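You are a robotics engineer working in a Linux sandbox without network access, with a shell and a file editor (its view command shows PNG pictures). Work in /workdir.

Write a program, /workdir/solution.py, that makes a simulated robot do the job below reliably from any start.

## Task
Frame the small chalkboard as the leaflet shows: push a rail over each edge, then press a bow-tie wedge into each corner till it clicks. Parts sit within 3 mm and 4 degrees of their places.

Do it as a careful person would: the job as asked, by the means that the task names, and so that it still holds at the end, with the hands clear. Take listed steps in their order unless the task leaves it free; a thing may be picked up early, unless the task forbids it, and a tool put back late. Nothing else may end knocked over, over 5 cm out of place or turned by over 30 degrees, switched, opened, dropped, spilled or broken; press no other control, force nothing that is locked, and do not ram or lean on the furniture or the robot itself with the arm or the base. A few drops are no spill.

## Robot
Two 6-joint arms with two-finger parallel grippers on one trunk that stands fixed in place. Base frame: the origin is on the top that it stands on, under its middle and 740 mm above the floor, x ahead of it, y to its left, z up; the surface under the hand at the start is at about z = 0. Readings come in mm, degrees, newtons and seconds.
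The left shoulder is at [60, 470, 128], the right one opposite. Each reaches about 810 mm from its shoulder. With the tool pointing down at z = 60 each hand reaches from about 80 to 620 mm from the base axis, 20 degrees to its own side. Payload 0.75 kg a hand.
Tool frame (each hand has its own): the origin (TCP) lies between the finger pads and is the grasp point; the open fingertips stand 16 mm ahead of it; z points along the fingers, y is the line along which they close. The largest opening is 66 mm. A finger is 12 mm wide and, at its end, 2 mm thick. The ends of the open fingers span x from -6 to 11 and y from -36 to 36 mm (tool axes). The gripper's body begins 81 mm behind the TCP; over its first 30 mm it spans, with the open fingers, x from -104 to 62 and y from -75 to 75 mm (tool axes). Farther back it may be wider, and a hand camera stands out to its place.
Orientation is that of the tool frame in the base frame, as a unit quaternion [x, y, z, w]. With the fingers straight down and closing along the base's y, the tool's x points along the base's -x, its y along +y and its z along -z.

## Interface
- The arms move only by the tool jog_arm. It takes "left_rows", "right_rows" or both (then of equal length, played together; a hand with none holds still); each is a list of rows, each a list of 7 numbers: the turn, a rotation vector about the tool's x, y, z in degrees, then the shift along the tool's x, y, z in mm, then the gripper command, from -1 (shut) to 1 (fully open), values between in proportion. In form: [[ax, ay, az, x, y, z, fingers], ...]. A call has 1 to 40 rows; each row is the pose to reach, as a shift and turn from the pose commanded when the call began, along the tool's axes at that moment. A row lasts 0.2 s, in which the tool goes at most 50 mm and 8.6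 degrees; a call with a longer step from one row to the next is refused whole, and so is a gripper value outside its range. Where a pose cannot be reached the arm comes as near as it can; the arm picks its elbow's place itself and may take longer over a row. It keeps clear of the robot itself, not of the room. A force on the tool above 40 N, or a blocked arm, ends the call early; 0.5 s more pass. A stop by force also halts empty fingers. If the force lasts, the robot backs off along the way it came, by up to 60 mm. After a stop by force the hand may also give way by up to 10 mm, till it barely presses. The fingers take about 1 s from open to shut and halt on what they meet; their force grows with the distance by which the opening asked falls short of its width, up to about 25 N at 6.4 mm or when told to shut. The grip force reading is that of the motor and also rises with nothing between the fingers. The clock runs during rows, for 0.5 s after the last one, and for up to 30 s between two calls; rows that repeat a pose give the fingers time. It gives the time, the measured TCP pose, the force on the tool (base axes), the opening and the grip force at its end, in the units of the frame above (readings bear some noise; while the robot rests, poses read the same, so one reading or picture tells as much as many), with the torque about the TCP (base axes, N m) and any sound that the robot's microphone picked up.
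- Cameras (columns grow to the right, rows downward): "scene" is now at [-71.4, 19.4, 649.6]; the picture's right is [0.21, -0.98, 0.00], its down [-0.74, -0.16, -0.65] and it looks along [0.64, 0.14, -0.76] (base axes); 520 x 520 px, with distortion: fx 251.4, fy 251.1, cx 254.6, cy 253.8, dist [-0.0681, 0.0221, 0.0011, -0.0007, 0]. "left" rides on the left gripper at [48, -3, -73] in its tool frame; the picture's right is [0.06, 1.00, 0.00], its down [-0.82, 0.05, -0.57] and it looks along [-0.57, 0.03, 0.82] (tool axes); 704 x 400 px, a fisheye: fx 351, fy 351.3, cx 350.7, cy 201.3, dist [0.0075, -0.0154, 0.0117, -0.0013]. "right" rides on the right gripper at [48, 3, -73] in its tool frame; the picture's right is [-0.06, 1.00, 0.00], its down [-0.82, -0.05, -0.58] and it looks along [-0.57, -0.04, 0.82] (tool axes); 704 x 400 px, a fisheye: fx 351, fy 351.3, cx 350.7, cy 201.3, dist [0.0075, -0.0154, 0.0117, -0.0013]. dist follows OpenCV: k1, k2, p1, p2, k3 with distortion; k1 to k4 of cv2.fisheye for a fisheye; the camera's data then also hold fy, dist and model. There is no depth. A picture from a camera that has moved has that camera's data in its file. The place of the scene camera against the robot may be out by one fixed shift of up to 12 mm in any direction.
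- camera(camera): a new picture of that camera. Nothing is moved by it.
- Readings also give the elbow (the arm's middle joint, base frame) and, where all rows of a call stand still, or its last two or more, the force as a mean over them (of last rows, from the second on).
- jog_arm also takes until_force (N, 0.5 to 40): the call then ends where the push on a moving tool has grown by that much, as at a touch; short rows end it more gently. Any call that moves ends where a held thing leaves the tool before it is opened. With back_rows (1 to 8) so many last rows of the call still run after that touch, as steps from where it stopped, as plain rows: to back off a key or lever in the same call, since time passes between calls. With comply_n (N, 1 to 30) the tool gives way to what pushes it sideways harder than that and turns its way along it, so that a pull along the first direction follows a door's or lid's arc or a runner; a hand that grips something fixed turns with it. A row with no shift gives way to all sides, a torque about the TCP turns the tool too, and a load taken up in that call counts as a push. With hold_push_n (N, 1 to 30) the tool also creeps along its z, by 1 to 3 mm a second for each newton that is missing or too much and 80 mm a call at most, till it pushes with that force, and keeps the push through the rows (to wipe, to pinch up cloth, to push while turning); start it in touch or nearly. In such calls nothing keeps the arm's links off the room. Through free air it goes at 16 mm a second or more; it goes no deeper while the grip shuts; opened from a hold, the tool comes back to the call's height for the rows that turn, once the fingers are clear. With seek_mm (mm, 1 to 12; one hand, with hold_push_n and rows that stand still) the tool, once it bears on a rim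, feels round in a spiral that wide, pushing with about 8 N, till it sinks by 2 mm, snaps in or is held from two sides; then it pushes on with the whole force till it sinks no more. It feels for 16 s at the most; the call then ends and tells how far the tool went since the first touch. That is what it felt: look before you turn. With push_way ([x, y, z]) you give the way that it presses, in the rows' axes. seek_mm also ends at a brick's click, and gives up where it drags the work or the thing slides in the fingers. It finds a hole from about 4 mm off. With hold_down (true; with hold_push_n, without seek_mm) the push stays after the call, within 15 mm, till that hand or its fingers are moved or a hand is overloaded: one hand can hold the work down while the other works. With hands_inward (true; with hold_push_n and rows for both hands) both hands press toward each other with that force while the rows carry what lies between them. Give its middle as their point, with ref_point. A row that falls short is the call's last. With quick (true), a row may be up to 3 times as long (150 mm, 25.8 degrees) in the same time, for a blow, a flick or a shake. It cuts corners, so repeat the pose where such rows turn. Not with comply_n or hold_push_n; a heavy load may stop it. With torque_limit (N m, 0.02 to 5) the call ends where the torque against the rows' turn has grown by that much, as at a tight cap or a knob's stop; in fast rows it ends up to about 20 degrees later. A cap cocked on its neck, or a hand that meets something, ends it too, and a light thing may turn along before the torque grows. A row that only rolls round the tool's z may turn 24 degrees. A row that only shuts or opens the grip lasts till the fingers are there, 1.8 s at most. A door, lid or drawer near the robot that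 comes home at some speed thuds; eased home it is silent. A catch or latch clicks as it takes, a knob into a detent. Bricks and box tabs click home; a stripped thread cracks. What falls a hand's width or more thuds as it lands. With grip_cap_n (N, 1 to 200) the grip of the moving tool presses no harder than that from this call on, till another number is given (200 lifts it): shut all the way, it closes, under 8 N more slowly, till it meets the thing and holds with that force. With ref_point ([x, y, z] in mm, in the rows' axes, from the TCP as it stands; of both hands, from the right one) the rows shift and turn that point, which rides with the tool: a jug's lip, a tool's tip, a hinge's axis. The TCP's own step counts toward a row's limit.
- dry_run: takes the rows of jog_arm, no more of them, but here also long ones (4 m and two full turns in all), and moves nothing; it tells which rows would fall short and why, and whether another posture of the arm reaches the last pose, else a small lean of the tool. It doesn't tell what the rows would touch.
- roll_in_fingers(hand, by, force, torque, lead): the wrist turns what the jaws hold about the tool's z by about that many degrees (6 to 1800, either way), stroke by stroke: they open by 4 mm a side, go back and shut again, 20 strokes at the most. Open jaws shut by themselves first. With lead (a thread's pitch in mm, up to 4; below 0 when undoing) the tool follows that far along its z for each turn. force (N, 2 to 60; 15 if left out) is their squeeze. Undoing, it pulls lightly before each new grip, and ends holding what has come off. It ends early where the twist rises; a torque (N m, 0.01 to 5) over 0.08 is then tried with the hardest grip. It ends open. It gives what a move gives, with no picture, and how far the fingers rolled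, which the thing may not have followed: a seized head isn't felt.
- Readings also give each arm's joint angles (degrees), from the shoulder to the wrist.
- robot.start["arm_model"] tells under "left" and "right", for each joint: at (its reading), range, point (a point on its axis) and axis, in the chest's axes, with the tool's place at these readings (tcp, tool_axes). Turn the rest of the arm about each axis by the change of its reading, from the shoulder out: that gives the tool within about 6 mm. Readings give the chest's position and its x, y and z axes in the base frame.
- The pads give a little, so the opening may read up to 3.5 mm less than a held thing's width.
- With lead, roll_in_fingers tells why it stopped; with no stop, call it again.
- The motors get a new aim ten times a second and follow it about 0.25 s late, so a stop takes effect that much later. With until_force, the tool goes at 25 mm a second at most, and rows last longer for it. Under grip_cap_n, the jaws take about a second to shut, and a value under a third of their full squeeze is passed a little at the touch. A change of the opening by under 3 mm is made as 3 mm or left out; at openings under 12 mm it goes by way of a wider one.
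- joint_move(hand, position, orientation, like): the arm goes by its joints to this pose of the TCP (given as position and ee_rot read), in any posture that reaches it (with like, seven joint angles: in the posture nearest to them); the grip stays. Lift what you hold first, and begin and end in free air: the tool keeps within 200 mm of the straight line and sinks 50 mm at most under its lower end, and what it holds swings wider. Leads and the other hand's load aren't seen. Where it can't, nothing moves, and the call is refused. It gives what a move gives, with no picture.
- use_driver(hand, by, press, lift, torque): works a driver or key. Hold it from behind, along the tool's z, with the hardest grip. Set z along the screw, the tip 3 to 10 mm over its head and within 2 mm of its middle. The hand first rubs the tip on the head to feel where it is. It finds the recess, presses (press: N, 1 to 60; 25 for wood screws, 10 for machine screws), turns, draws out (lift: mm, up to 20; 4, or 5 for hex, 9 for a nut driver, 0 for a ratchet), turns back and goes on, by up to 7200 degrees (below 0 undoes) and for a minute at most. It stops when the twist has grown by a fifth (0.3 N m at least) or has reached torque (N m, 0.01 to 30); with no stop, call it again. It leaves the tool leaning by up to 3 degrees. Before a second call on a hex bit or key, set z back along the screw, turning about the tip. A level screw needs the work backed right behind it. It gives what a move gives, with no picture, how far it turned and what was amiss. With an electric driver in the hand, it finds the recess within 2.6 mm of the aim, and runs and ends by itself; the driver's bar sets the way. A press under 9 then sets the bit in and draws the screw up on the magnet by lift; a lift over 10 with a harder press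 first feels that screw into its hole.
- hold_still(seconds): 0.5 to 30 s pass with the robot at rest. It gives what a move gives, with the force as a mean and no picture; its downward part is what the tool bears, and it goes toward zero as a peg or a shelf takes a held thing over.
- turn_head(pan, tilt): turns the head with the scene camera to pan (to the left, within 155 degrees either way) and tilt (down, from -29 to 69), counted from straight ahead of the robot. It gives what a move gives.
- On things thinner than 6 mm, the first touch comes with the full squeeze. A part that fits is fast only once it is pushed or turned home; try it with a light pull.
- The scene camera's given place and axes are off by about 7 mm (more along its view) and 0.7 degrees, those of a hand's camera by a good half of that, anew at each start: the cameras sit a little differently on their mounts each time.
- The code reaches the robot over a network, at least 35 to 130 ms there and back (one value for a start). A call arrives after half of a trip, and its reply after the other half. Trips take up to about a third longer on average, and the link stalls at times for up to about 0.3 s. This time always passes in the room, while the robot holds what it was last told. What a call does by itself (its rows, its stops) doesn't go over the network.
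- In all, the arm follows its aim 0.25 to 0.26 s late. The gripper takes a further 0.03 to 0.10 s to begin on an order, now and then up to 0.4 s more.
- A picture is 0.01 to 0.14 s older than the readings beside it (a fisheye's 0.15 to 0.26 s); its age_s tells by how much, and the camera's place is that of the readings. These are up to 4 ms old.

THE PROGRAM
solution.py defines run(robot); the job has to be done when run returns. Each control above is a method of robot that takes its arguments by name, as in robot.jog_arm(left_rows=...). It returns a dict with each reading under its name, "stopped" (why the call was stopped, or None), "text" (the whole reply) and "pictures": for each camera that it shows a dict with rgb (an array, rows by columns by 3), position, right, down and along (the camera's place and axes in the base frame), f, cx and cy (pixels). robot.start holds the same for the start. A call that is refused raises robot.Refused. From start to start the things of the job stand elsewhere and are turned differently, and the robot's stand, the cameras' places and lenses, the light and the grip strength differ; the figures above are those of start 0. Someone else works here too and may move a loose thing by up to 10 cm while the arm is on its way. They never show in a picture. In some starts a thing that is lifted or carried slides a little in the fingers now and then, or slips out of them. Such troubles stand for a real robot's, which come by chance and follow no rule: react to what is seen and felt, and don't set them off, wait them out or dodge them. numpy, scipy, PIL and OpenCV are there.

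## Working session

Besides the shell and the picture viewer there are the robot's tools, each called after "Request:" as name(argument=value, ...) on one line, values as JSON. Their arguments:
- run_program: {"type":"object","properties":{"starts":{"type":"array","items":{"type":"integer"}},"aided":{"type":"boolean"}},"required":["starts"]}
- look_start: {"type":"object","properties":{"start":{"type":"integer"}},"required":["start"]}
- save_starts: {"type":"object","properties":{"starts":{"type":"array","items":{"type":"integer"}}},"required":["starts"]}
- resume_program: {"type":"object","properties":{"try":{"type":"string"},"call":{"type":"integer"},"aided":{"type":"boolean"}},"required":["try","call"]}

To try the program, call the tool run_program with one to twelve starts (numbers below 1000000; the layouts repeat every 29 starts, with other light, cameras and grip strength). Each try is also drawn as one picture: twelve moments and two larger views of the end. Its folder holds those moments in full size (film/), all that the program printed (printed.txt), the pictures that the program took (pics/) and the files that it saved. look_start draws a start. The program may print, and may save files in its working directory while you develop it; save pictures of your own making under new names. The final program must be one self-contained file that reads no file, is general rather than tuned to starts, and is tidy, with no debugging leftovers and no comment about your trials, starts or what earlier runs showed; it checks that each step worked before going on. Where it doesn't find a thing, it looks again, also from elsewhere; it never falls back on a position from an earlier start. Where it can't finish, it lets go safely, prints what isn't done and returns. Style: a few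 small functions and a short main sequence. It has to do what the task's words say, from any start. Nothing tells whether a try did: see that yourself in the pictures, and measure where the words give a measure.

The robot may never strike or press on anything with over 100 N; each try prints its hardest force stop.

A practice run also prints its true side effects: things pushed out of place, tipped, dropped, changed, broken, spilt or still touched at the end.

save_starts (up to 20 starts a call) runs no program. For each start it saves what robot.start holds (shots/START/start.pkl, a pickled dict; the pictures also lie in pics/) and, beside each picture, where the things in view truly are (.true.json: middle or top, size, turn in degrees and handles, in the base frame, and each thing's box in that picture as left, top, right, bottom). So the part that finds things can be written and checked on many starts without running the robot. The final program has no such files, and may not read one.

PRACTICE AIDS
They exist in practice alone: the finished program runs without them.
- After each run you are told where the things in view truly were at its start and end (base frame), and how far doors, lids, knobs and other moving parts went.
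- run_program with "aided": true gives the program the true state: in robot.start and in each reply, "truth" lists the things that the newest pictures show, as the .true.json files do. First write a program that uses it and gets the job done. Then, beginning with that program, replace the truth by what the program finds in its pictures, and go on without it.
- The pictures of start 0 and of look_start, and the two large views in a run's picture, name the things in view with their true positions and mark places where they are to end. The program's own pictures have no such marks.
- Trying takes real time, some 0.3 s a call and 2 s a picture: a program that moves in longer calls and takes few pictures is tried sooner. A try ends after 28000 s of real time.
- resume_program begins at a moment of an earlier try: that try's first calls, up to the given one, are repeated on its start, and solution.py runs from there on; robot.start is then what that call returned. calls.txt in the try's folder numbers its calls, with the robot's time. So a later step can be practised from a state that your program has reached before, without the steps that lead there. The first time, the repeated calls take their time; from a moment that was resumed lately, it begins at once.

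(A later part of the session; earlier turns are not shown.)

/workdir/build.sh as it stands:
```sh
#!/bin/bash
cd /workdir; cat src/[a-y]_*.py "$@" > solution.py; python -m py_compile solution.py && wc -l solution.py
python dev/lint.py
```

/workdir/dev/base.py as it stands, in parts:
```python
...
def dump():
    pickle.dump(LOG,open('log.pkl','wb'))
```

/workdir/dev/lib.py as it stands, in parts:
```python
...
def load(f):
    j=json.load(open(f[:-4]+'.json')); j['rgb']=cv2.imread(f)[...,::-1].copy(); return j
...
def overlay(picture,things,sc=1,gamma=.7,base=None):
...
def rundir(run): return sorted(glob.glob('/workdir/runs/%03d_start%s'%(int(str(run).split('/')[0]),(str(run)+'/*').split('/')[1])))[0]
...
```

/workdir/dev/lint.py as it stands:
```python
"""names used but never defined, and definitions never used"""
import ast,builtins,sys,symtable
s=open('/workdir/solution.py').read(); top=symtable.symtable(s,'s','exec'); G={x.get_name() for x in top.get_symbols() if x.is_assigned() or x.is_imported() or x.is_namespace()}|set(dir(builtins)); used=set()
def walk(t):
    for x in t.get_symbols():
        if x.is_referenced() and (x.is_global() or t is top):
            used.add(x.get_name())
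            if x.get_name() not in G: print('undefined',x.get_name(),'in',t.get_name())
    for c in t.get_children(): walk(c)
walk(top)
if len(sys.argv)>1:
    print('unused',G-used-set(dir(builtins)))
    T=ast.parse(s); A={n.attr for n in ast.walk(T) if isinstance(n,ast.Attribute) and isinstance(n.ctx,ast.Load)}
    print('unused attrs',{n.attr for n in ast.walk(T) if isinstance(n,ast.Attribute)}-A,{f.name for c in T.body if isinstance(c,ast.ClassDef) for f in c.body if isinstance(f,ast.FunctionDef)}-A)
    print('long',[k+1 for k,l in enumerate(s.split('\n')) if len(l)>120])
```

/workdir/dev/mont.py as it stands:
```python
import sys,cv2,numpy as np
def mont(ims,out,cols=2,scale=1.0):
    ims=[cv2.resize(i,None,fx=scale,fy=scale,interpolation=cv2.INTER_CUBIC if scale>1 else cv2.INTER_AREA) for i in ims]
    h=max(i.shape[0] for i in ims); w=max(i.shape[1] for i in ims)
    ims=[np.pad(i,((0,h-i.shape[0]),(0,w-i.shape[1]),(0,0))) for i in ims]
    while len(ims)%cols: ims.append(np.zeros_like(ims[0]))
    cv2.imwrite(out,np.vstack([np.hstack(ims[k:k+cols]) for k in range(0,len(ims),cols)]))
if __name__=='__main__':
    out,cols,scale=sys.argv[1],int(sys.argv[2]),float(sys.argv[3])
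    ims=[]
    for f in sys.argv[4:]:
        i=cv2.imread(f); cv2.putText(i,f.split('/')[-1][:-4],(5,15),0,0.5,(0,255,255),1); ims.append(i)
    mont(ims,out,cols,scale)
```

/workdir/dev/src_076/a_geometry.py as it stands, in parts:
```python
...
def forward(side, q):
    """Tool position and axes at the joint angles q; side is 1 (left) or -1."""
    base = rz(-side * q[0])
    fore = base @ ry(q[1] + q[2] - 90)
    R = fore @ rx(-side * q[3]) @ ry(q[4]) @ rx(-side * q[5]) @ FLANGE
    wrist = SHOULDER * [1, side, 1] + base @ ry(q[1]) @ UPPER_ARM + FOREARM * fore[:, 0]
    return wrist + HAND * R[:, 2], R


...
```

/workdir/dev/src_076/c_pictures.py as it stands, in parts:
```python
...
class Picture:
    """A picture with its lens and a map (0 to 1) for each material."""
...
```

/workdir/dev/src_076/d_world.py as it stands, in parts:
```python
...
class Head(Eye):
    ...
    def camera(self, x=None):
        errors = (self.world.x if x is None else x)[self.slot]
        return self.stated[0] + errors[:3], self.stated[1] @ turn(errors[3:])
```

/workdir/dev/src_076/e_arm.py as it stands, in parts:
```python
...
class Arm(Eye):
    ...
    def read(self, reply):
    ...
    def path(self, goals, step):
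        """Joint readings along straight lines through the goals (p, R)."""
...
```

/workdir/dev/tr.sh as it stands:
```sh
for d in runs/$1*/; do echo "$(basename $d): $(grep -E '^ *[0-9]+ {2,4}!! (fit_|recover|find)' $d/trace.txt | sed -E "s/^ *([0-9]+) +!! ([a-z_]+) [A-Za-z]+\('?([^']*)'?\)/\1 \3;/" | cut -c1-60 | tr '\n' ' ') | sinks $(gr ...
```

View /workdir/dev/m1.png

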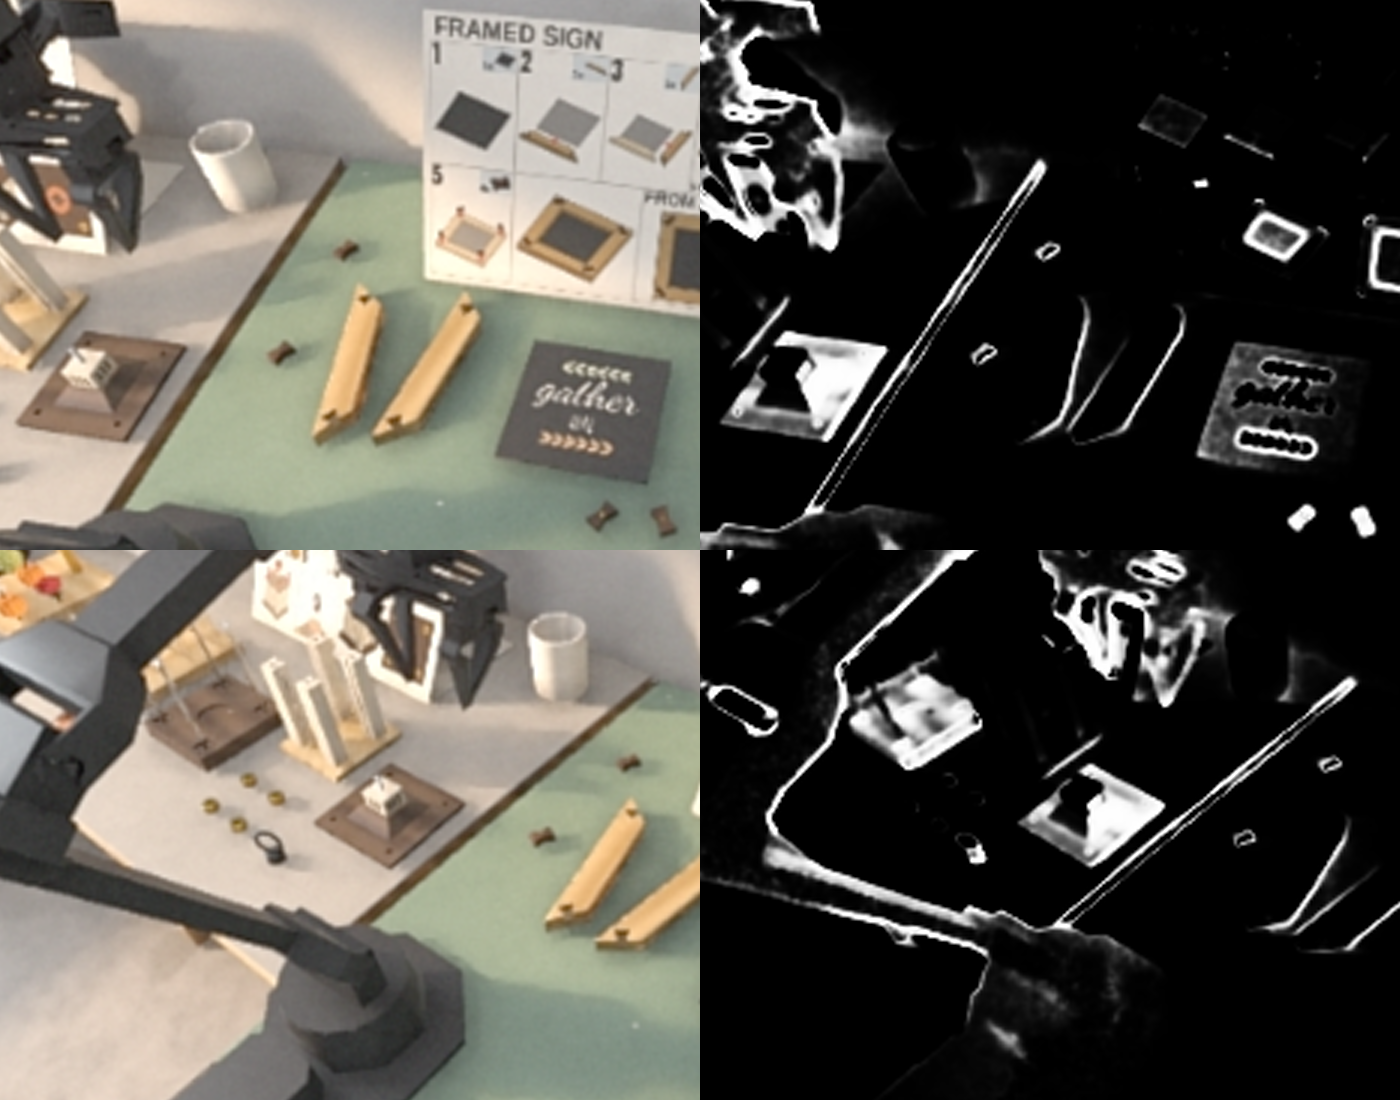

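```bash
cd /workdir/dev; cat t84.py | head -40; cat t95.py; cat > t99.py <<'E'
from lib import *
import mont
d='../runs/077_start141/pics/'
P=Picture(load(d+'034_scene.png'))
r,g,b=np.log(P.rgb).transpose(2,0,1)
green=(r-g<-0.08)&(b<g)&(g>3.8)
print('median',[np.median(v[green]).round(2) for v in (r-g,b-g,g)])
for nm,(u,v) in dict(w1=(345,250),m1=(375,250),w2=(282,352),m2=(250,370),w3=(600,520),m3=(560,510),rail=(355,360),m4=(230,450),m5=(440,490)).items():
    u,v=(u+150)//3,(v+350)//3; print(nm,[float(x[v,u].round(2)) for x in (r-g,b-g,g)])
ims=[]
for n in ['044_left','047_left','055_left','063_left']:
    P=Picture(load(d+n+'.png')); ims+=[overlay(P,[],1),overlay(P,[],1,base='walnut')]
mont.mont(ims,'m1.png',2,0.8)
E
python t99.py
```

```text
from lib import *
import multiprocessing as mp
S=pickle.load(open('wedgeset.pkl','rb'))
class Pt:
    def __init__(s,sh,p): s.shape,s.pose=sh,np.array(p,float)
def pic(s,k=0):
    P=Picture(load(s['fs'][k])); P.p,P.R=P.p+s['err'][:3],P.R@turn(s['err'][3:]); return P
def job(n):
    s=S[n]; P=pic(s); others=[Pt(BOARD,s['board'])]+[Pt(RAIL,r) for r in s['rails']]
    ms=list(itertools.islice(search(P,WEDGE,np.array([330,170]),520,others,cell=3),10))
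    true=[max([m[0] for m in ms if norm(m[1][:2]-w[:2])<15] or [-1]) for w in s['wedges']]
    ghost=[m for m in ms if all(norm(m[1][:2]-w[:2])>=15 for w in s['wedges'])][0]
    return n,true,ghost
if __name__=='__main__':
    with mp.Pool(2) as pool: res=pool.map(job,sorted(S))
    t=np.concatenate([r[1] for r in res]); g=np.array([r[2][0] for r in res])
    print(len(res),'true',np.percentile(t,[0,1,3,5,10,25,50]),'ghost',np.percentile(g,[50,75,90,97,100]))
    print('confused',sum(min(r[1])<r[2][0] for r in res))
    for n,true,ghost in res:
        if min(true)<0.3 or ghost[0]>0.15: print(n,np.array(true),S[n]['wedges'][np.argmin(true)][:2],'ghost %.2f'%ghost[0],ghost[1][:2])
from lib import *
import lib, multiprocessing as mp
def chroma(P):
    r,g,b=np.log(P.rgb).transpose(2,0,1); green=(r-g<-0.08)&(b<g)&(g>3.8)
    if green.sum()<500: green[:]=True
    return [v-np.median(v[green]) for v in (r-g,b-g,g)]
first=[]
_f=lib.fit
def f(*a):
    r=_f(*a); first.append(r); return r
lib.fit=f
def job(d):
    out=[]
    L=[l for l in pickle.load(open(d+'log.pkl','rb')) if l['tag'] in('look','steer') and 'parts1' in l and l['parts1'][0][0]=='R']
    for l in L[::3]:
        l['data']['rgb']=cv2.imdecode(l['data']['png'],1)[...,::-1].copy(); res=[]
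        for v in range(2):
            W,A,P=restore(l); part=[p for p in W.parts if p.slot==l['parts1'][0][1]]
            if not part: break
            red,blue,light=chroma(P); old=P.maps['brown']
            if v==0: P.maps['brown']=np.where(np.isnan(old),np.nan,above(red,.25,.035)).astype(np.float32)
            first.clear(); ok=A.measure(P,10,part[0]); res.append((ok,first[0][3][0],first[0][3][1],*part[0].pose))
        else: out.append((d[-13:],l['call'],np.array(res,float)))
    return out
if __name__=='__main__':
    with mp.Pool(2) as pool: R=sum(pool.map(job,sorted(glob.glob('/workdir/runs/07[125]*/')+glob.glob('/workdir/runs/068*/'))),[])
    pickle.dump(R,open('glare.pkl','wb'))
    A=np.array([r[2] for r in R]); print(len(A),'ok',A[:,:,0].sum(0))
    g=A[:,:,0].any(1)
    for v in range(2): print(np.percentile(A[g,v,1],[0,1,3,5,10,25,50]),np.percentile(A[g,v,2],[0,1,3,5,10,25,50]))
    for r in R:
        a=r[2]
        if (a[1:,1]<a[0,1]-.1).any() or (a[1:,0]<a[0,0]).any(): print('worse',r[0],r[1],a[:,:3].tolist())
    print('better',sorted({r[0] for r in R if r[2][1,1]>r[2][0,1]+.15}))
median [np.float32(-0.16), np.float32(-0.14), np.float32(4.75)]
w1 [0.3400000035762787, -0.4699999988079071, 3.680000066757202]
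m1 [-0.07999999821186066, -0.23000000417232513, 4.889999866485596]
w2 [0.3400000035762787, -0.4300000071525574, 3.5899999141693115]
m2 [-0.07000000029802322, -0.25999999046325684, 5.050000190734863]
w3 [0.11999999731779099, -0.25, 3.930000066757202]
m3 [-0.17000000178813934, -0.12999999523162842, 4.739999771118164]
rail [0.3400000035762787, -0.5600000023841858, 5.099999904632568]
m4 [-0.07000000029802322, -0.23000000417232513, 5.110000133514404]
m5 [-0.11999999731779099, -0.18000000715255737, 4.940000057220459]
```

View /workdir/dev/m1.png

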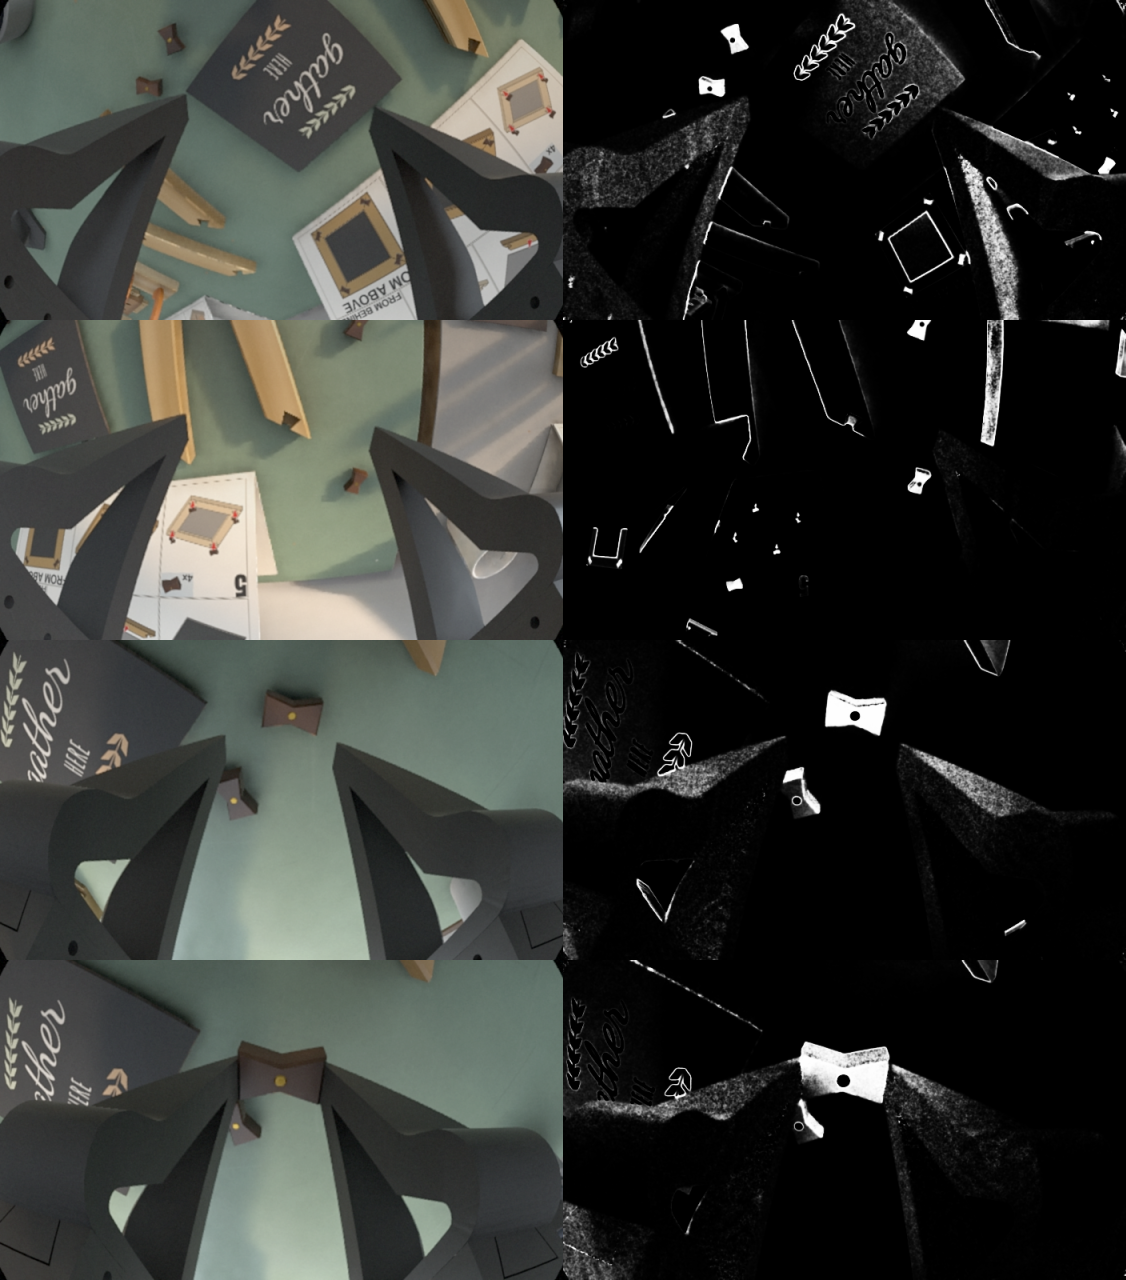

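View /workdir/runs/077_start143/film.png

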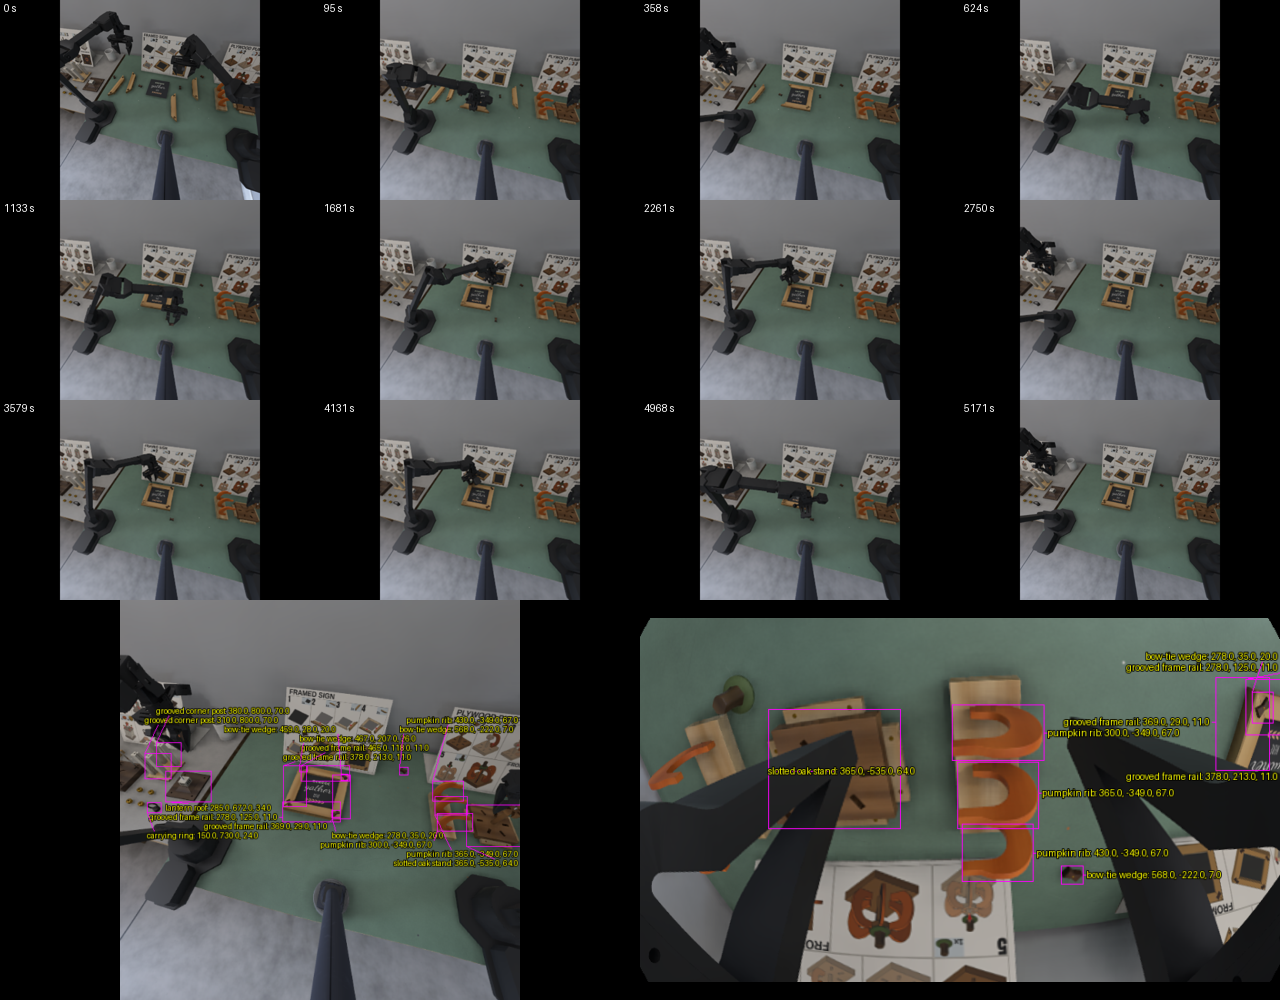

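```bash
cd /workdir; ./build.sh dev/hooks.py >/dev/null; cat dev/hooks.py | head -150 | cut -c1-220 | sed -n 1,60p; cat dev/v.py
```

```text
import pickle, time, sys
np.set_printoptions(precision=2,suppress=True,linewidth=200)
LOG=[];MOV=[];TAG=[''];DEPTH=[0];OUT=open('trace.txt','w');WORLD=[None];NCALL=[0]
def note(*a):
    print(f'{NCALL[0]:3d}','  '*DEPTH[0],*a,file=OUT,flush=True)
_fit=fit
def fit(*a):
    global LAST,ENDFIT
    r=_fit(*a)
    if sys._getframe(1).f_code.co_name=='ends_seen': ENDFIT='ends %.2f %.1f'%(r[2],norm(r[0]))
    else: LAST=r[:3]+tuple(r[3]); ENDFIT=''
    return r
_picture=Arm.picture
def picture(self,data=None):
    P=_picture(self,data); d=dict(P.data); d['png']=cv2.imencode('.jpg',d.pop('rgb')[...,::-1],[1,97])[1]
    W=self.world; nm={BOARD:'B',RAIL:'R',WEDGE:'W'}
    LOG.append(dict(arm=self.name,data=d,reply={k:v for k,v in self.reply.items() if k not in('pictures','truth','arm_model')},x=W.x.copy(),cov=np.float32(W.cov),cam=(P.p,P.R),tag=TAG[0],call=NCALL[0],
        parts=[(nm[p.shape],p.slot,p.z) for p in W.parts],load=self.load and (nm[self.load.part.shape],self.load.R,self.load.t),after=[])); return P
Arm.picture=picture
def fmt(v):
    if isinstance(v,Part): return {BOARD:'B',RAIL:'R',WEDGE:'W'}[v.shape]+str(v.pose)
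    if isinstance(v,Arm): return v.name
    if callable(v): return ''
    if isinstance(v,(World,Picture,Head,Load)): return ''
    if isinstance(v,tuple) and len(v)==2 and np.shape(v[1])==(3,3):
        M=v[1]@DOWN; return f'{v[0]}y{bearing(M[:,0]):.0f}l{np.degrees(np.arcsin(M[2,0])):.0f}s{np.degrees(np.arcsin(M[2,1])):.0f}'
    if np.shape(v) == (3,3) if isinstance(v,np.ndarray) else False:
        M=v@DOWN; return f'y{bearing(M[:,0]):.0f}l{np.degrees(np.arcsin(M[2,0])):.0f}s{np.degrees(np.arcsin(M[2,1])):.0f}'
    if isinstance(v,(list,tuple)): return '('+' '.join(map(fmt,v[:4]))+')' if len(v)<9 else f'<{len(v)}>'
    if isinstance(v,float): return f'{v:.2f}'
    return str(v)
def traced(name):
    f=globals().get(name)
    if f is None: return
    def g(*a,**k):
        note(name,*map(fmt,a)); DEPTH[0]+=1; old=TAG[0]; TAG[0]=name; t=time.process_time()
        try: r=f(*a,**k)
        except Exception as e:
            note('!!',name,repr(e)); raise
        finally: DEPTH[0]-=1; TAG[0]=old
        if name=='locate': note(' ->',r and (r[0].round(2).tolist(),r[1]),'%.1fs'%(time.process_time()-t))
        if name in('easiest','look','detours','sink'): note(' ->',fmt(r),'%.1fs'%(time.process_time()-t))
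        if name=='survey': note(' ->',*map(fmt,a[0].parts),'%.1fs'%(time.process_time()-t))
        return r
    g.__name__=name; globals()[name]=g
for n in 'calibrate survey look detours easiest grasp carry release set_down fetch steer fit_rail lay_rail fit_wedge insert sink press let_go recover locate lay_flat close_corner draw_out'.split(): traced(n)
_fb=follow_board
def follow_board(world,picture):
    s,p=next(search(picture,BOARD,world.board.pose,130,cell=3)); d=p-world.board.pose; note('board %.2f'%s,d[:2],'%.1f'%wrap(d[2],90)); _fb(world,picture)
_measure=Eye.measure
def measure(self,picture,reach,part=None,**k):
    r=_measure(self,picture,reach,part,**k); W=self.world; parts=[part or W.board]+W.frame()
    if TAG[0] not in('insert','close_corner') or not r: note('measure',r,np.array(LAST[2:]),ENDFIT,fmt(parts[0]),'jit %.2f %.2f'%(norm(LAST[0][-6:-3]),norm(LAST[0][-3:])),*([W.x[self.slot][:8]] if TAG[0]=='calibrate' els
       *([relative(W.rails[e].pose,W.home(e)) for e in W.rails] if TAG[0] in('steer','close_corners','insert') or part in W.rails.values() else []))
    if LOG and isinstance(self,Arm):
        LOG[-1]['x1']=LAST[0].copy(); LOG[-1]['parts1']=[({BOARD:'B',RAIL:'R',WEDGE:'W'}[p.shape],p.slot,p.z) for p in dict.fromkeys(parts+W.parts)]
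    return r
_ms=Eye.measure_socket
def ms(self,picture,corner):
"""v.py run calls... [sc=1] [base=map] [crop=x0,y0,x1,y1] [cols=2] [before]"""
from lib import *
import mont
opt=dict(a.split('=') for a in sys.argv if '=' in a); calls=[int(a) for a in sys.argv[2:] if a.isdigit()]
ims=[]; sc=float(opt.get('sc',1))
for l in getlog(sys.argv[1]):
    if l['call'] in calls:
        W,A,P=restore(l,'before' not in sys.argv)
        for base in opt.get('base','').split(','):
            im=overlay(P,[] if 'raw' in sys.argv else seen(A,W.parts,W.jit),sc,base=base or None)
            if 'crop' in opt:
                x0,y0,x1,y1=[int(int(v)*sc) for v in opt['crop'].split(',')]; im=im[y0:y1,x0:x1].copy()
            cv2.putText(im,f"{l['call']} {l['tag']}",(5,15),0,.5,(0,255,255),1); ims.append(im)
mont.mont(ims,'/workdir/dev/m1.png',int(opt.get('cols',2)))
```

Request:
run_program(starts=[143])

```text
start 143: the program ran to its end; ended at 1269 s after 712 calls; force stops 0; side effects: none; picture: runs/078_start143/film.png
truly, at the start (base frame, mm): grooved frame rail middle [313.0, 454.0, 11.0], turned 170.0 degrees; grooved frame rail middle [225.0, -17.0, 11.0], turned 10.0 degrees; grooved frame rail middle [425.0, -160.0, 11.0], turned 4.0 degrees; grooved frame rail middle [370.0, 354.0, 11.0], turned -173.0 degrees; bow-tie wedge middle [395.0, 529.0, 7.0], turned -3.0 degrees; bow-tie wedge middle [349.0, 272.0, 7.0], turned -153.0 degrees; bow-tie wedge middle [568.0, -222.0, 7.0], turned 13.0 degrees; bow-tie wedge middle [405.0, -45.0, 7.0], turned 141.0 degrees; small lettered chalkboard middle [360.0, 125.0, 8.0], turned -90.0 degrees; frame leaflet middle [616.0, 110.0, 133.0], turned -91.0 degrees; pumpkin rib middle [365.0, -349.0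, 67.0], turned 90.0 degrees; pumpkin rib middle [300.0, -349.0, 67.0], turned 90.0 degrees; pumpkin rib middle [430.0, -349.0, 67.0], turned 90.0 degrees; lantern roof middle [285.0, 672.0, 34.0], turned -88.0 degrees; mug middle [635.0, 685.0, 48.0], turned 60.0 degrees
truly, at the end (base frame, mm): grooved frame rail middle [362.0, 220.0, 11.0], turned -180.0 degrees; grooved frame rail middle [270.0, 127.0, 11.0], turned -90.0 degrees; grooved frame rail middle [362.0, 36.0, 11.0], turned 0.0 degrees; grooved frame rail middle [454.0, 127.0, 11.0], turned 90.0 degrees; bow-tie wedge middle [272.0, 37.0, 20.0], turned -90.0 degrees; bow-tie wedge middle [452.0, 38.0, 20.0], turned 0.0 degrees; bow-tie wedge middle [272.0, 217.0, 20.0], turned -180.0 degrees; bow-tie wedge middle [452.0, 217.0, 20.0], turned -90.0 degrees; pumpkin rib middle [300.0, -349.0, 67.0], turned 90.0 degrees; pumpkin rib middle [365.0, -349.0, 67.0], turned 90.0 degrees; pumpkin rib middle [430.0, -349.0, 67.0], turned 90.0 degrees; slotted oak stand middle [365.0, -535.0, 64.0], turned -90.0 degrees; lantern roof middle [285.0, 672.0, 34.0], turned -88.0 degrees; carrying ring middle [150.0, 730.0, 24.0], turned -60.0 degrees; grooved corner post middle [310.0, 800.0, 70.0], turned 0.0 degrees; grooved corner post middle [380.0, 800.0, 70.0], turned 90.0 degrees
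The chalkboard is framed.
cpu 45.46417159 calls 712 pics 108
```

```bash
cd /workdir/dev; cat > pv.py <<'E'
"""pv.py run  [from to (picture order)] : list or montage of a plain run's pictures"""
from lib import *
import mont
d=rundir(sys.argv[1]); opt=dict(a.split('=') for a in sys.argv if '=' in a)
fs=sorted((f for f in glob.glob(d+'/pics/*.png') if not os.path.basename(f).startswith('000')),key=lambda f:int(os.path.basename(f).split('_')[0]))
calls=[l.split() for l in open(d+'/calls.txt') if 'camera' in l]
ks=[int(a) for a in sys.argv[2:] if a.isdigit()]
if not ks:
    for k,(f,c) in enumerate(zip(fs,calls)):
        j=json.load(open(f[:-4]+'.json')); p=np.array(j['position']); a=np.array(j['along']); q=p-a*(p[2]-20)/a[2]
        print(f"{k}:c{c[0]}"+('H' if 'scene' in f else f"({q[0]:.0f},{q[1]:.0f})"+'r'*('right' in f)+'^'*int(p[2]>190)),end=' ')
else:
    x0,y0,x1,y1=map(int,opt.get('crop','250,40,470,220').split(',')); ims=[]
    for k in ks:
        im=cv2.imread(fs[k])[y0:y1,x0:x1]; im=np.uint8(255*(im/255.)**.6); s=float(opt.get('sc',1)); im=cv2.resize(im,None,fx=s,fy=s,interpolation=cv2.INTER_CUBIC)
        cv2.putText(im,f'{k} c{calls[k][0]}',(3,13),0,.45,(0,255,255),1); ims.append(im)
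    mont.mont(ims,'m1.png',int(opt.get('cols',6)))
E
python pv.py 77/143 | cut -c1-3600
```

```text
0:c4H 1:c6(440,489)^ 2:c9(429,131)^ 3:c12(403,94)^ 4:c15(352,71)^ 5:c18(307,95)^ 6:c21(402,78)^ 7:c24(385,174)^ 8:c27H 9:c32(272,-3) 10:c38(271,-4) 11:c40(256,82) 12:c45(260,79) 13:c49(260,80) 14:c54(254,112) 15:c59(269,109) 16:c63(270,109) 17:c67(272,106) 18:c71(270,107) 19:c75(271,107) 20:c82(275,72) 21:c85H 22:c87(407,-391)r^ 23:c90(445,239)r^ 24:c93(524,220)r^ 25:c96(445,166)r^ 26:c99(363,266)r^ 27:c102(367,455)r^ 28:c107(380,-164)r 29:c113(380,-164)r 30:c115(317,11)r 31:c120(322,13)r 32:c125(309,15) 33:c134(313,17) 34:c139(375,4) 35:c145(349,29) 36:c149(348,32) 37:c153(314,29) 38:c156H 39:c161(326,346) 40:c167(327,346) 41:c170(465,173) 42:c175(464,172) 43:c179(464,178) 44:c184(467,141) 45:c189(456,143) 46:c193(452,143) 47:c197(453,143) 48:c201(446,178) 49:c204H 50:c209(303,283) 51:c217(301,286) 52:c220(195,75) 53:c225(193,75) 54:c231(355,449) 55:c237(347,447) 56:c239(402,236) 57:c244(401,237) 58:c249(310,227) 59:c254(347,231) 60:c259(344,218) 61:c263(342,214) 62:c267(344,214) 63:c271(307,210) 64:c276(314,83) 65:c279H 66:c284(417,502) 67:c290(420,503) 68:c292(251,8) 69:c314(251,2) 70:c340(253,4) 71:c360(254,6) 72:c382(253,6) 73:c417(449,544)^ 74:c420(361,582)^ 75:c423(414,584)^ 76:c428(304,219) 77:c434(343,217) 78:c438(343,216) 79:c442(307,213) 80:c447(315,85) 81:c450H 82:c455(418,506) 83:c461(419,504) 84:c463(254,7) 85:c485(255,5) 86:c512(253,4) 87:c534(252,7) 88:c554(251,4) 89:c587(303,-23)^ 90:c590(315,76)^ 91:c594(207,-1)^ 92:c613(157,-62)^ 93:c616(70,-20)^ 94:c619(104,-61)^ 95:c637(155,-49)^ 96:c640(66,-1)^ 97:c643(100,-45)^ 98:c662(220,5)r^ 99:c665(127,-26)r^ 100:c669(239,-79)r^ 101:c674(317,86) 102:c678(362,41) 103:c683(330,37) 104:c688(329,37) 105:c692(330,37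) 106:c696(366,40) 107:c700(314,86) 108:c704(280,20) 109:c709(275,54) 110:c713(275,52) 111:c717(275,51) 112:c721(278,18) 113:c725(315,86) 114:c728H 115:c733(196,71) 116:c741(193,74) 117:c743(315,88) 118:c767(309,78) 119:c787(517,-9) 120:c791(452,119) 121:c796(457,88) 122:c800(456,89) 123:c804(450,118) 124:c808(515,-10) 125:c811H 126:c816(424,-114) 127:c822(416,-93) 128:c824(522,-12) 129:c852(522,-13) 130:c899(511,-4) 131:c921(409,170) 132:c925(366,219) 133:c930(401,221) 134:c934(402,219) 135:c938(366,214) 136:c942(412,171) 137:c945H 138:c951(199,12) 139:c959(192,14) 140:c962(410,170) 141:c1001(416,175) 142:c1027(418,172) 143:c1056(506,194)^ 144:c1059(464,282)^ 145:c1063(412,162)^ 146:c1083(222,-29)^ 147:c1086(247,63)^ 148:c1090(133,3)^ 149:c1094(414,167) 150:c1099(455,236) 151:c1106(458,199) 152:c1110(457,200) 153:c1114(453,232) 154:c1119(414,168) 155:c1123(372,216) 156:c1128(406,219) 157:c1132(407,217) 158:c1136(407,217) 159:c1140(371,213) 160:c1144(414,170) 161:c1147H 162:c1153(199,69) 163:c1160(194,67) 164:c1163(416,171) 165:c1194(419,177) 166:c1221(418,177) 167:c1251(509,197)^ 168:c1254(471,285)^ 169:c1258(419,161)^ 170:c1278(224,-58)^ 171:c1281(251,27)^ 172:c1285(134,-26)^ 173:c1289(413,170) 174:c1293(373,215) 175:c1298(408,217) 176:c1302(408,217) 177:c1306(372,211) 178:c1310(418,168) 179:c1313H 180:c1318(245,-2) 181:c1324(245,-5) 182:c1327(414,170) 183:c1359(417,171) 184:c1400(421,172) 185:c1425(420,174) 186:c1453(508,192)^ 187:c1456(469,281)^ 188:c1460(418,161)^ 189:c1481(224,-61)^ 190:c1484(250,31)^ 191:c1488(132,-24)^ 192:c1492(417,167) 193:c1496(374,214) 194:c1503(410,217) 195:c1507(411,216) 196:c1511(374,213) 197:c1515(419,167) 198:c1518H 199:c1523(156,-7) 200:c1529(159,-10) 201:c1531(419,171) 202:c1573(424,174) 203:c1594(419,168) 204:c1621(510,188)^ 205:c1624(472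,281)^ 206:c1628(420,158)^ 207:c1646(227,-59)^ 208:c1649(253,32)^ 209:c1653(138,-25)^ 210:c1657(
```

```bash
cd /workdir/dev; python pv.py 77/143 68 69 70 71 72 84 85 86 87 88 117 118 136 140 141 142 164 165 166 182 183 184 185 201 202 203 149 160 crop=280,70,440,210 sc=1.25 cols=7
```

```text
(no output)
```

View /workdir/dev/m1.png

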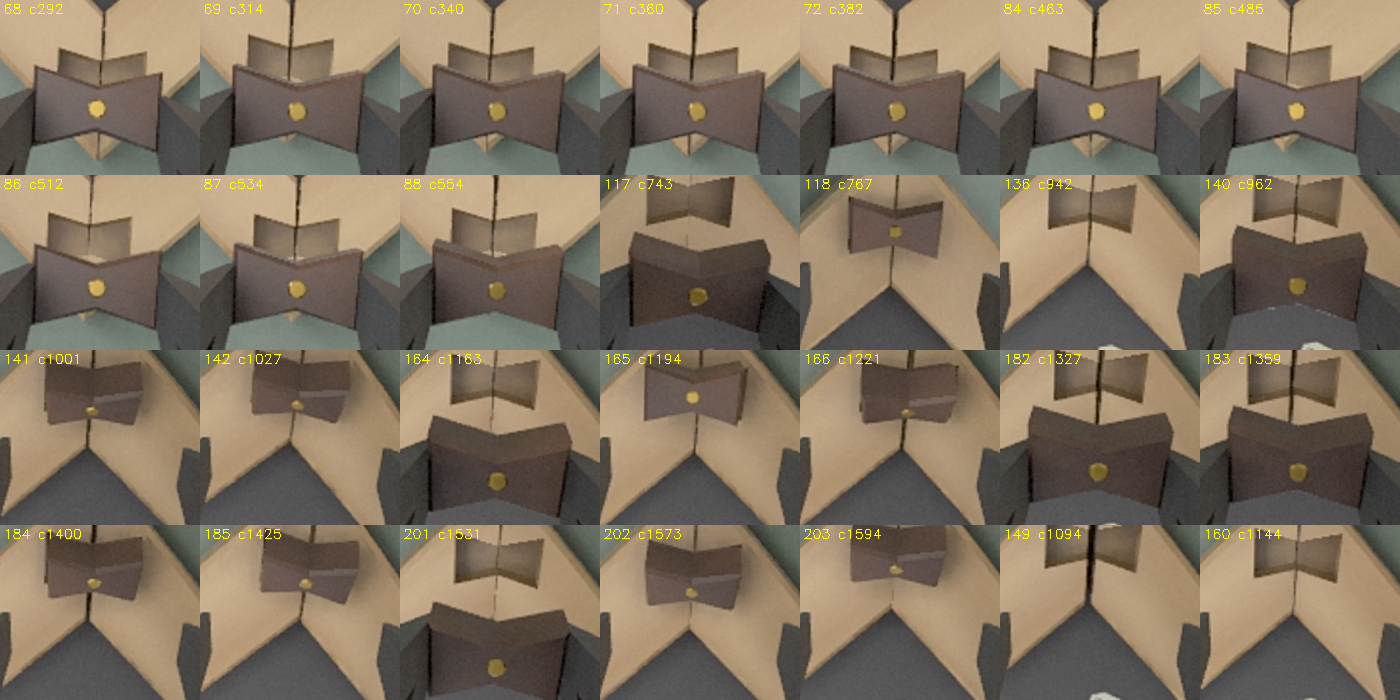

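```bash
cd /workdir; bash dev/tr.sh 078; sed -n 60,90p dev/hooks.py | cut -c1-260; grep -A22 -m1 ' insert ' runs/076_start135/trace.txt | cut -c1-200
```

```text
078_start143: 32 a part is not where it was;  | sinks 2.2 4.3 4.3 0.1 5.7 
def ms(self,picture,corner):
    r=_ms(self,picture,corner); W=self.world; note('   gaps',*[relative(*W.pockets(c)) for c in EDGES],'share %.2f'%LAST[2]); LOG[-1]['x1']=np.append(W.x,np.zeros(6)); return r
Eye.measure_socket=ms
_move=Arm.move
def move(self,*goals,**k):
    q0=self.q; c0=inverse(self.side,*self.command); _move(self,*goals,**k); r=not self.reply['stopped']; p,R=self.pose()
    MOV.append(dict(arm=self.name,q0=q0,c0=c0,goals=[self.joints(*g) for g in goals],q=self.q,cmd=inverse(self.side,*self.command),tag=TAG[0],load=bool(self.load),call=NCALL[0],ok=r,F=self.force))
    if TAG[0] in('grasp','steer','set_down','insert','sink','press','fit_wedge') or not r: note('. move',r,'z %.1f'%goals[-1][0][2],'miss',p-goals[-1][0],rotvec(R@goals[-1][1].T),'F',self.force)
    return r
Arm.move=move
SND=[]; _send=Arm.send
def send(self,aims,**k):
    q0,a0=self.q,self.aim
    try: return _send(self,aims,**k)
    finally: SND.append(dict(arm=self.name,call=NCALL[0],q0=q0,a0=a0,aims=np.float32(aims[-6:]),q=self.q,F=self.force,by=sys._getframe(1).f_code.co_name,tag=TAG[0],load=bool(self.load),stopped=bool(self.reply['stopped']),J=self.reply[self.name+'_joint angles']
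Arm.send=send
_lu=Arm.line_up; _bow=Arm.bow; AIMED=[None]
def lateral(self):
    point,target=AIMED[0]; pl=lambda q:(lambda p,R:p+R@point)(*self.pose_at(q)); a=pl(self.q); d=pl(self.q+.1*np.eye(6)[1])-a
    return '[%.1f %.1f %.1f]'%(*(a+d*(target[2]-a[2])/d[2]-target)[:2],a[2])
def lu(self,point,target,within):
    AIMED[0]=point,target; n=NCALL[0]; _lu(self,point,target,within)
    if NCALL[0]>n or within<.4: note('. lined up',NCALL[0]-n,lateral(self))
def bow(self,*a):
    out=BOWED; out.clear()
    try:
        for _ in _bow(self,*a): out.append('%s F%.0f'%(lateral(self),self.force[2])); yield
    finally: note('. bow',*out[-12:],'n',len(out))
_stir=Arm.stir; BOWED=[]
def stir_(self): _stir(self); BOWED.append('s%s F%.0f'%(lateral(self),self.force[2]))
_ot=Arm.open_to
287    insert left 270 [171.11  37.42 -44.58]
287      carry left [171.11  37.42 -44.58] 22
289        load [0.9  0.88 0.62] [-0.07 -0.04  0.14 -0.03 -0.21  0.04] w 26.9
289         gaps [-1.22 -0.61  0.53] [-0.62 -2.25  0.55] [-1.52 -0.95 -1.19] [-1.27  1.31  0.1 ] share 0.99
290      . move True z 55.2 miss [ 0.98  2.09 -2.16] [ 0.37 -0.6   0.05] F [-0.8  0.5 -0.4]
290      sink left [ 0.83 -0.02 23.17] [171.14  38.07  20.6 ]
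294        . lined up 4 [0.3 0.3 31.2]
303        . lined up 6 [-0.0 0.0 24.8]
313        . bow [0.2 -0.3 27.4] F2 [0.4 -0.4 27.2] F1 [-0.0 0.0 24.7] F0 [0.0 -0.7 23.8] F2 [0.1 -0.1 21.9] F0 [-0.2 0.2 20.7] F2 [-0.2 -0.3 20.4] F8 s[-0.0 -0.2 20.2] F2 [-0.0 -0.2 20.1] F3 [0.1 -0.
314       -> 4.60 0.1s
314      release left 13
316    press  270
318      . move True z 85.4 miss [-0.33 -0.08 -1.43] [ 0.1  -0.12  0.1 ] F [-0.2  0.7 -0.8]
319      look left W[171.07  38.5  -44.49]
320        measure True [0.95 1.   0.58]  W[171.12  38.49 -44.48] jit 0.08 0.03
320       -> True 0.2s
322      . move True z 53.9 miss [-0.06  1.07 -0.1 ] [-0.16 -0.11 -0.39] F [ 0.1 -2.5 -0.2]
325      . lined up 3 [0.5 0.0 37.9]
338        #  ['heard: snap']
338      . bow [0.9 -1.0 36.2] F2 [1.0 -1.4 33.6] F2 [0.9 -0.9 30.1] F1 [0.7 -0.8 26.9] F0 [0.6 -0.8 26.5] F4 [0.7 -1.1 26.4] F6 [0.6 -1.5 26.3] F9 [0.6 -1.5 26.3] F12 [0.7 -1.8 26.2] F14 [1.2 -1.9 26
340      . move True z 93.1 miss [ 1.3   0.51 -3.43] [ 0.35  0.05 -0.05] F [-0.1 -1.9 -1. ]
340  SNAP 340
340  fit_wedge  0
```

```bash
cd /workdir/dev; cat > t100.py <<'E'
import re,glob,numpy as np,pickle,collections
np.set_printoptions(precision=1,suppress=True,linewidth=200)
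num=lambda s:[float(v) for v in re.findall(r'-?\d+\.?\d*(?:e[-+]\d+)?',s)]
rows=[]
for d in sorted(sum([glob.glob(f'../runs/{r}_*/') for r in('066','067','068','071','072','075','076','078')],[])):
    try: T=open(d+'trace.txt').read().split('\n')
    except: continue
    seq=[]; cur=None; corner=None
    for l in T:
        s=l[4:].strip()
        if s.startswith('insert '): corner=int(s.split()[2]); cur=None
        if s.startswith('carry'): tag='carry'
        if s.startswith('load ') and cur is not None and 'rock' not in cur and not cur.get('rel'): v=num(s); cur['rock']=v[7]; cur['slide']=v[3:6]
        if s.startswith('sink '): cur=dict(c=corner,call=int(l[:4]),run=d[8:-1].replace('_start','/')); seq.append(cur); ins=True
        if cur is not None and s.startswith('. bow') and 'lat' not in cur: cur['lat']=num(s[s.rindex('['):])[:3]
        if cur is not None and s.startswith('-> ') and 'depth' not in cur: cur['depth']=num(s[3:])[0]
        if cur is not None and s.startswith('release left 13'): cur['rel']=True
        if cur is not None and 'heard' in s and 'snap' in s: cur['click']=True
    rows+=seq
pickle.dump(rows,open('sinks.pkl','wb'))
print(len(rows),'released',sum('rel' in r for r in rows),'released w/o click',[(r['run'],r['call'],r['depth']) for r in rows if 'rel' in r and 'click' not in r])
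for c in 270,0,90,180:
    R=[r for r in rows if r['c']==c]; print(c,len(R),'not released',sum('rel' not in r for r in R))
G=collections.defaultdict(list)
for r in rows: G[r['run'],r['c']].append(r)
for k,v in G.items():
    if len(v)>2: print(k,' '.join('%.1f%s'%(r.get('depth',99),'(%+.0f)'%r['rock'] if 'rock' in r else '*' if 'click' in r else '!' if 'rel' in r else '') for r in v))
E
python t100.py
```

```text
442 released 311 released w/o click [('066/58', 567, 1.39), ('072/106', 529, 1.98), ('072/110', 429, 4.03), ('075/122', 746, 2.75)]
270 95 not released 17
0 100 not released 22
90 138 not released 59
180 109 not released 33
('066/58', 90) 0.3(-0) 0.4(-0) 1.5(+0) 0.1(-0) 1.4! 3.9*
('066/65', 180) -0.6(-0) -0.2(+0) -0.9(-0) -0.2(-0) 0.0(-0) 3.2*
('066/66', 0) 1.8(+0) 1.7(+0) -1.8(+0) -1.6(+0) -1.6(-0) 4.1*
('067/70', 90) 1.9(-0) -2.0(+0) -2.7(+0) 0.8(+0) 0.9(-0) 3.4*
('067/76', 0) -0.6(-0) -3.7(-0) 5.3*
('067/78', 90) -1.2(-0) -0.5(-0) 4.3*
('068/83', 0) 1.9(+0) 1.8(+0) 2.1*
('068/91', 90) -1.7(-1) 0.4(+0) -0.2(+1) -1.6(+1) -2.9(-0) 4.7*
('071/71', 0) -0.8(-0) -0.8(-0) 5.3*
('071/94', 90) -0.5(-1) -0.1(-1) 4.3*
('071/97', 0) -0.8(-1) -0.9(-1) 2.7*
('072/103', 270) -1.4(+0) -3.8(+1) -3.7(+0) 1.3(-0) -2.6(+0) 0.6(+3) 4.0*
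('072/103', 90) 1.2(-4) 1.3(-1) 2.7*
('072/106', 90) 0.4(-3) 2.0! 3.7*
('072/106', 180) -1.0(-2) 0.7(-0) -0.3(-4) 2.9*
('072/110', 0) -0.9(-2) -4.7(-1) 4.0! 4.2*
('072/112', 270) 1.7(-3) 1.4(-0) 3.0*
('075/114', 270) -2.6(-1) 0.7(-0) 2.7*
('075/114', 90) 1.5(-3) 1.4(-0) 2.8*
('075/122', 90) -2.5(-4) -2.3(+0) 2.8! -0.0(-2) 0.5(-0) 0.6(+1) 0.7(+0) 0.7(-0) 5.0*
('075/122', 180) 0.8(-1) -2.0(-0) -2.0(+0) 0.5(-0) 2.6*
('076/124', 90) -2.8(-4) -1.6(-2) -1.9(-2) -1.7(-1) -1.0(-0) 3.2*
('076/127', 90) -0.9(-1) -0.8(-1) 2.3*
('076/131', 90) 0.1(-4) 1.6(-1) 1.1(+0) -0.2(+1) -0.3(-0) 1.4*
('076/132', 90) 1.3(-3) 0.8(-1) 2.6*
('076/135', 90) 0.3(-3) 0.3(-1) 2.6*
('076/135', 180) 2.0(-2) 1.1(-1) -1.9(+0) -0.5(+0) 1.3*
```

```bash
cd /workdir; sed -n 962,1002p runs/077_start143/calls.txt | awk '{printf "%s:%s%s ",$1,$2,($4=="jog_arm"?"":$4)}'; cat > solution.py <<'E'
import numpy as np
from scipy.spatial.transform import Rotation
def run(robot):
    s=robot.start; print(s['left_position'],s['left_ft_force'],s['left_gripper_width'],s['left_finger_force'])
    R=Rotation.from_quat(s['left_ee_rot']).as_matrix(); print(R.round(2))
    robot.camera(camera='left')
    for dz in 6,6,20:
        r=robot.jog_arm(left_rows=[[0,0,0,*(R.T@[0,0,dz]).tolist(),-1]]*3); print(r['left_position'],r['left_ft_force'])
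        robot.camera(camera='left')
E
```

```text
962:1790.0camera 963:1792.6 964:1795.1 965:1797.7 966:1800.3 967:1802.8 968:1805.4 969:1808.0 970:1810.5 971:1813.1 972:1813.8 973:1816.4 974:1819.0 975:1821.5 976:1824.1 977:1826.7 978:1827.8 979:1830.4 980:1833.0 981:1835.5 982:1836.7 983:1837.8 984:1839.0 985:1840.2 986:1841.3 987:1842.5 988:1843.7 989:1844.8 990:1846.0 991:1849.9 992:1851.2 993:1852.3 994:1856.3 995:1857.0 996:1859.7 997:1862.2 998:1862.3dry_run 999:1864.5 1000:1866.0 1001:1866.1camera 1002:1868.0 
```

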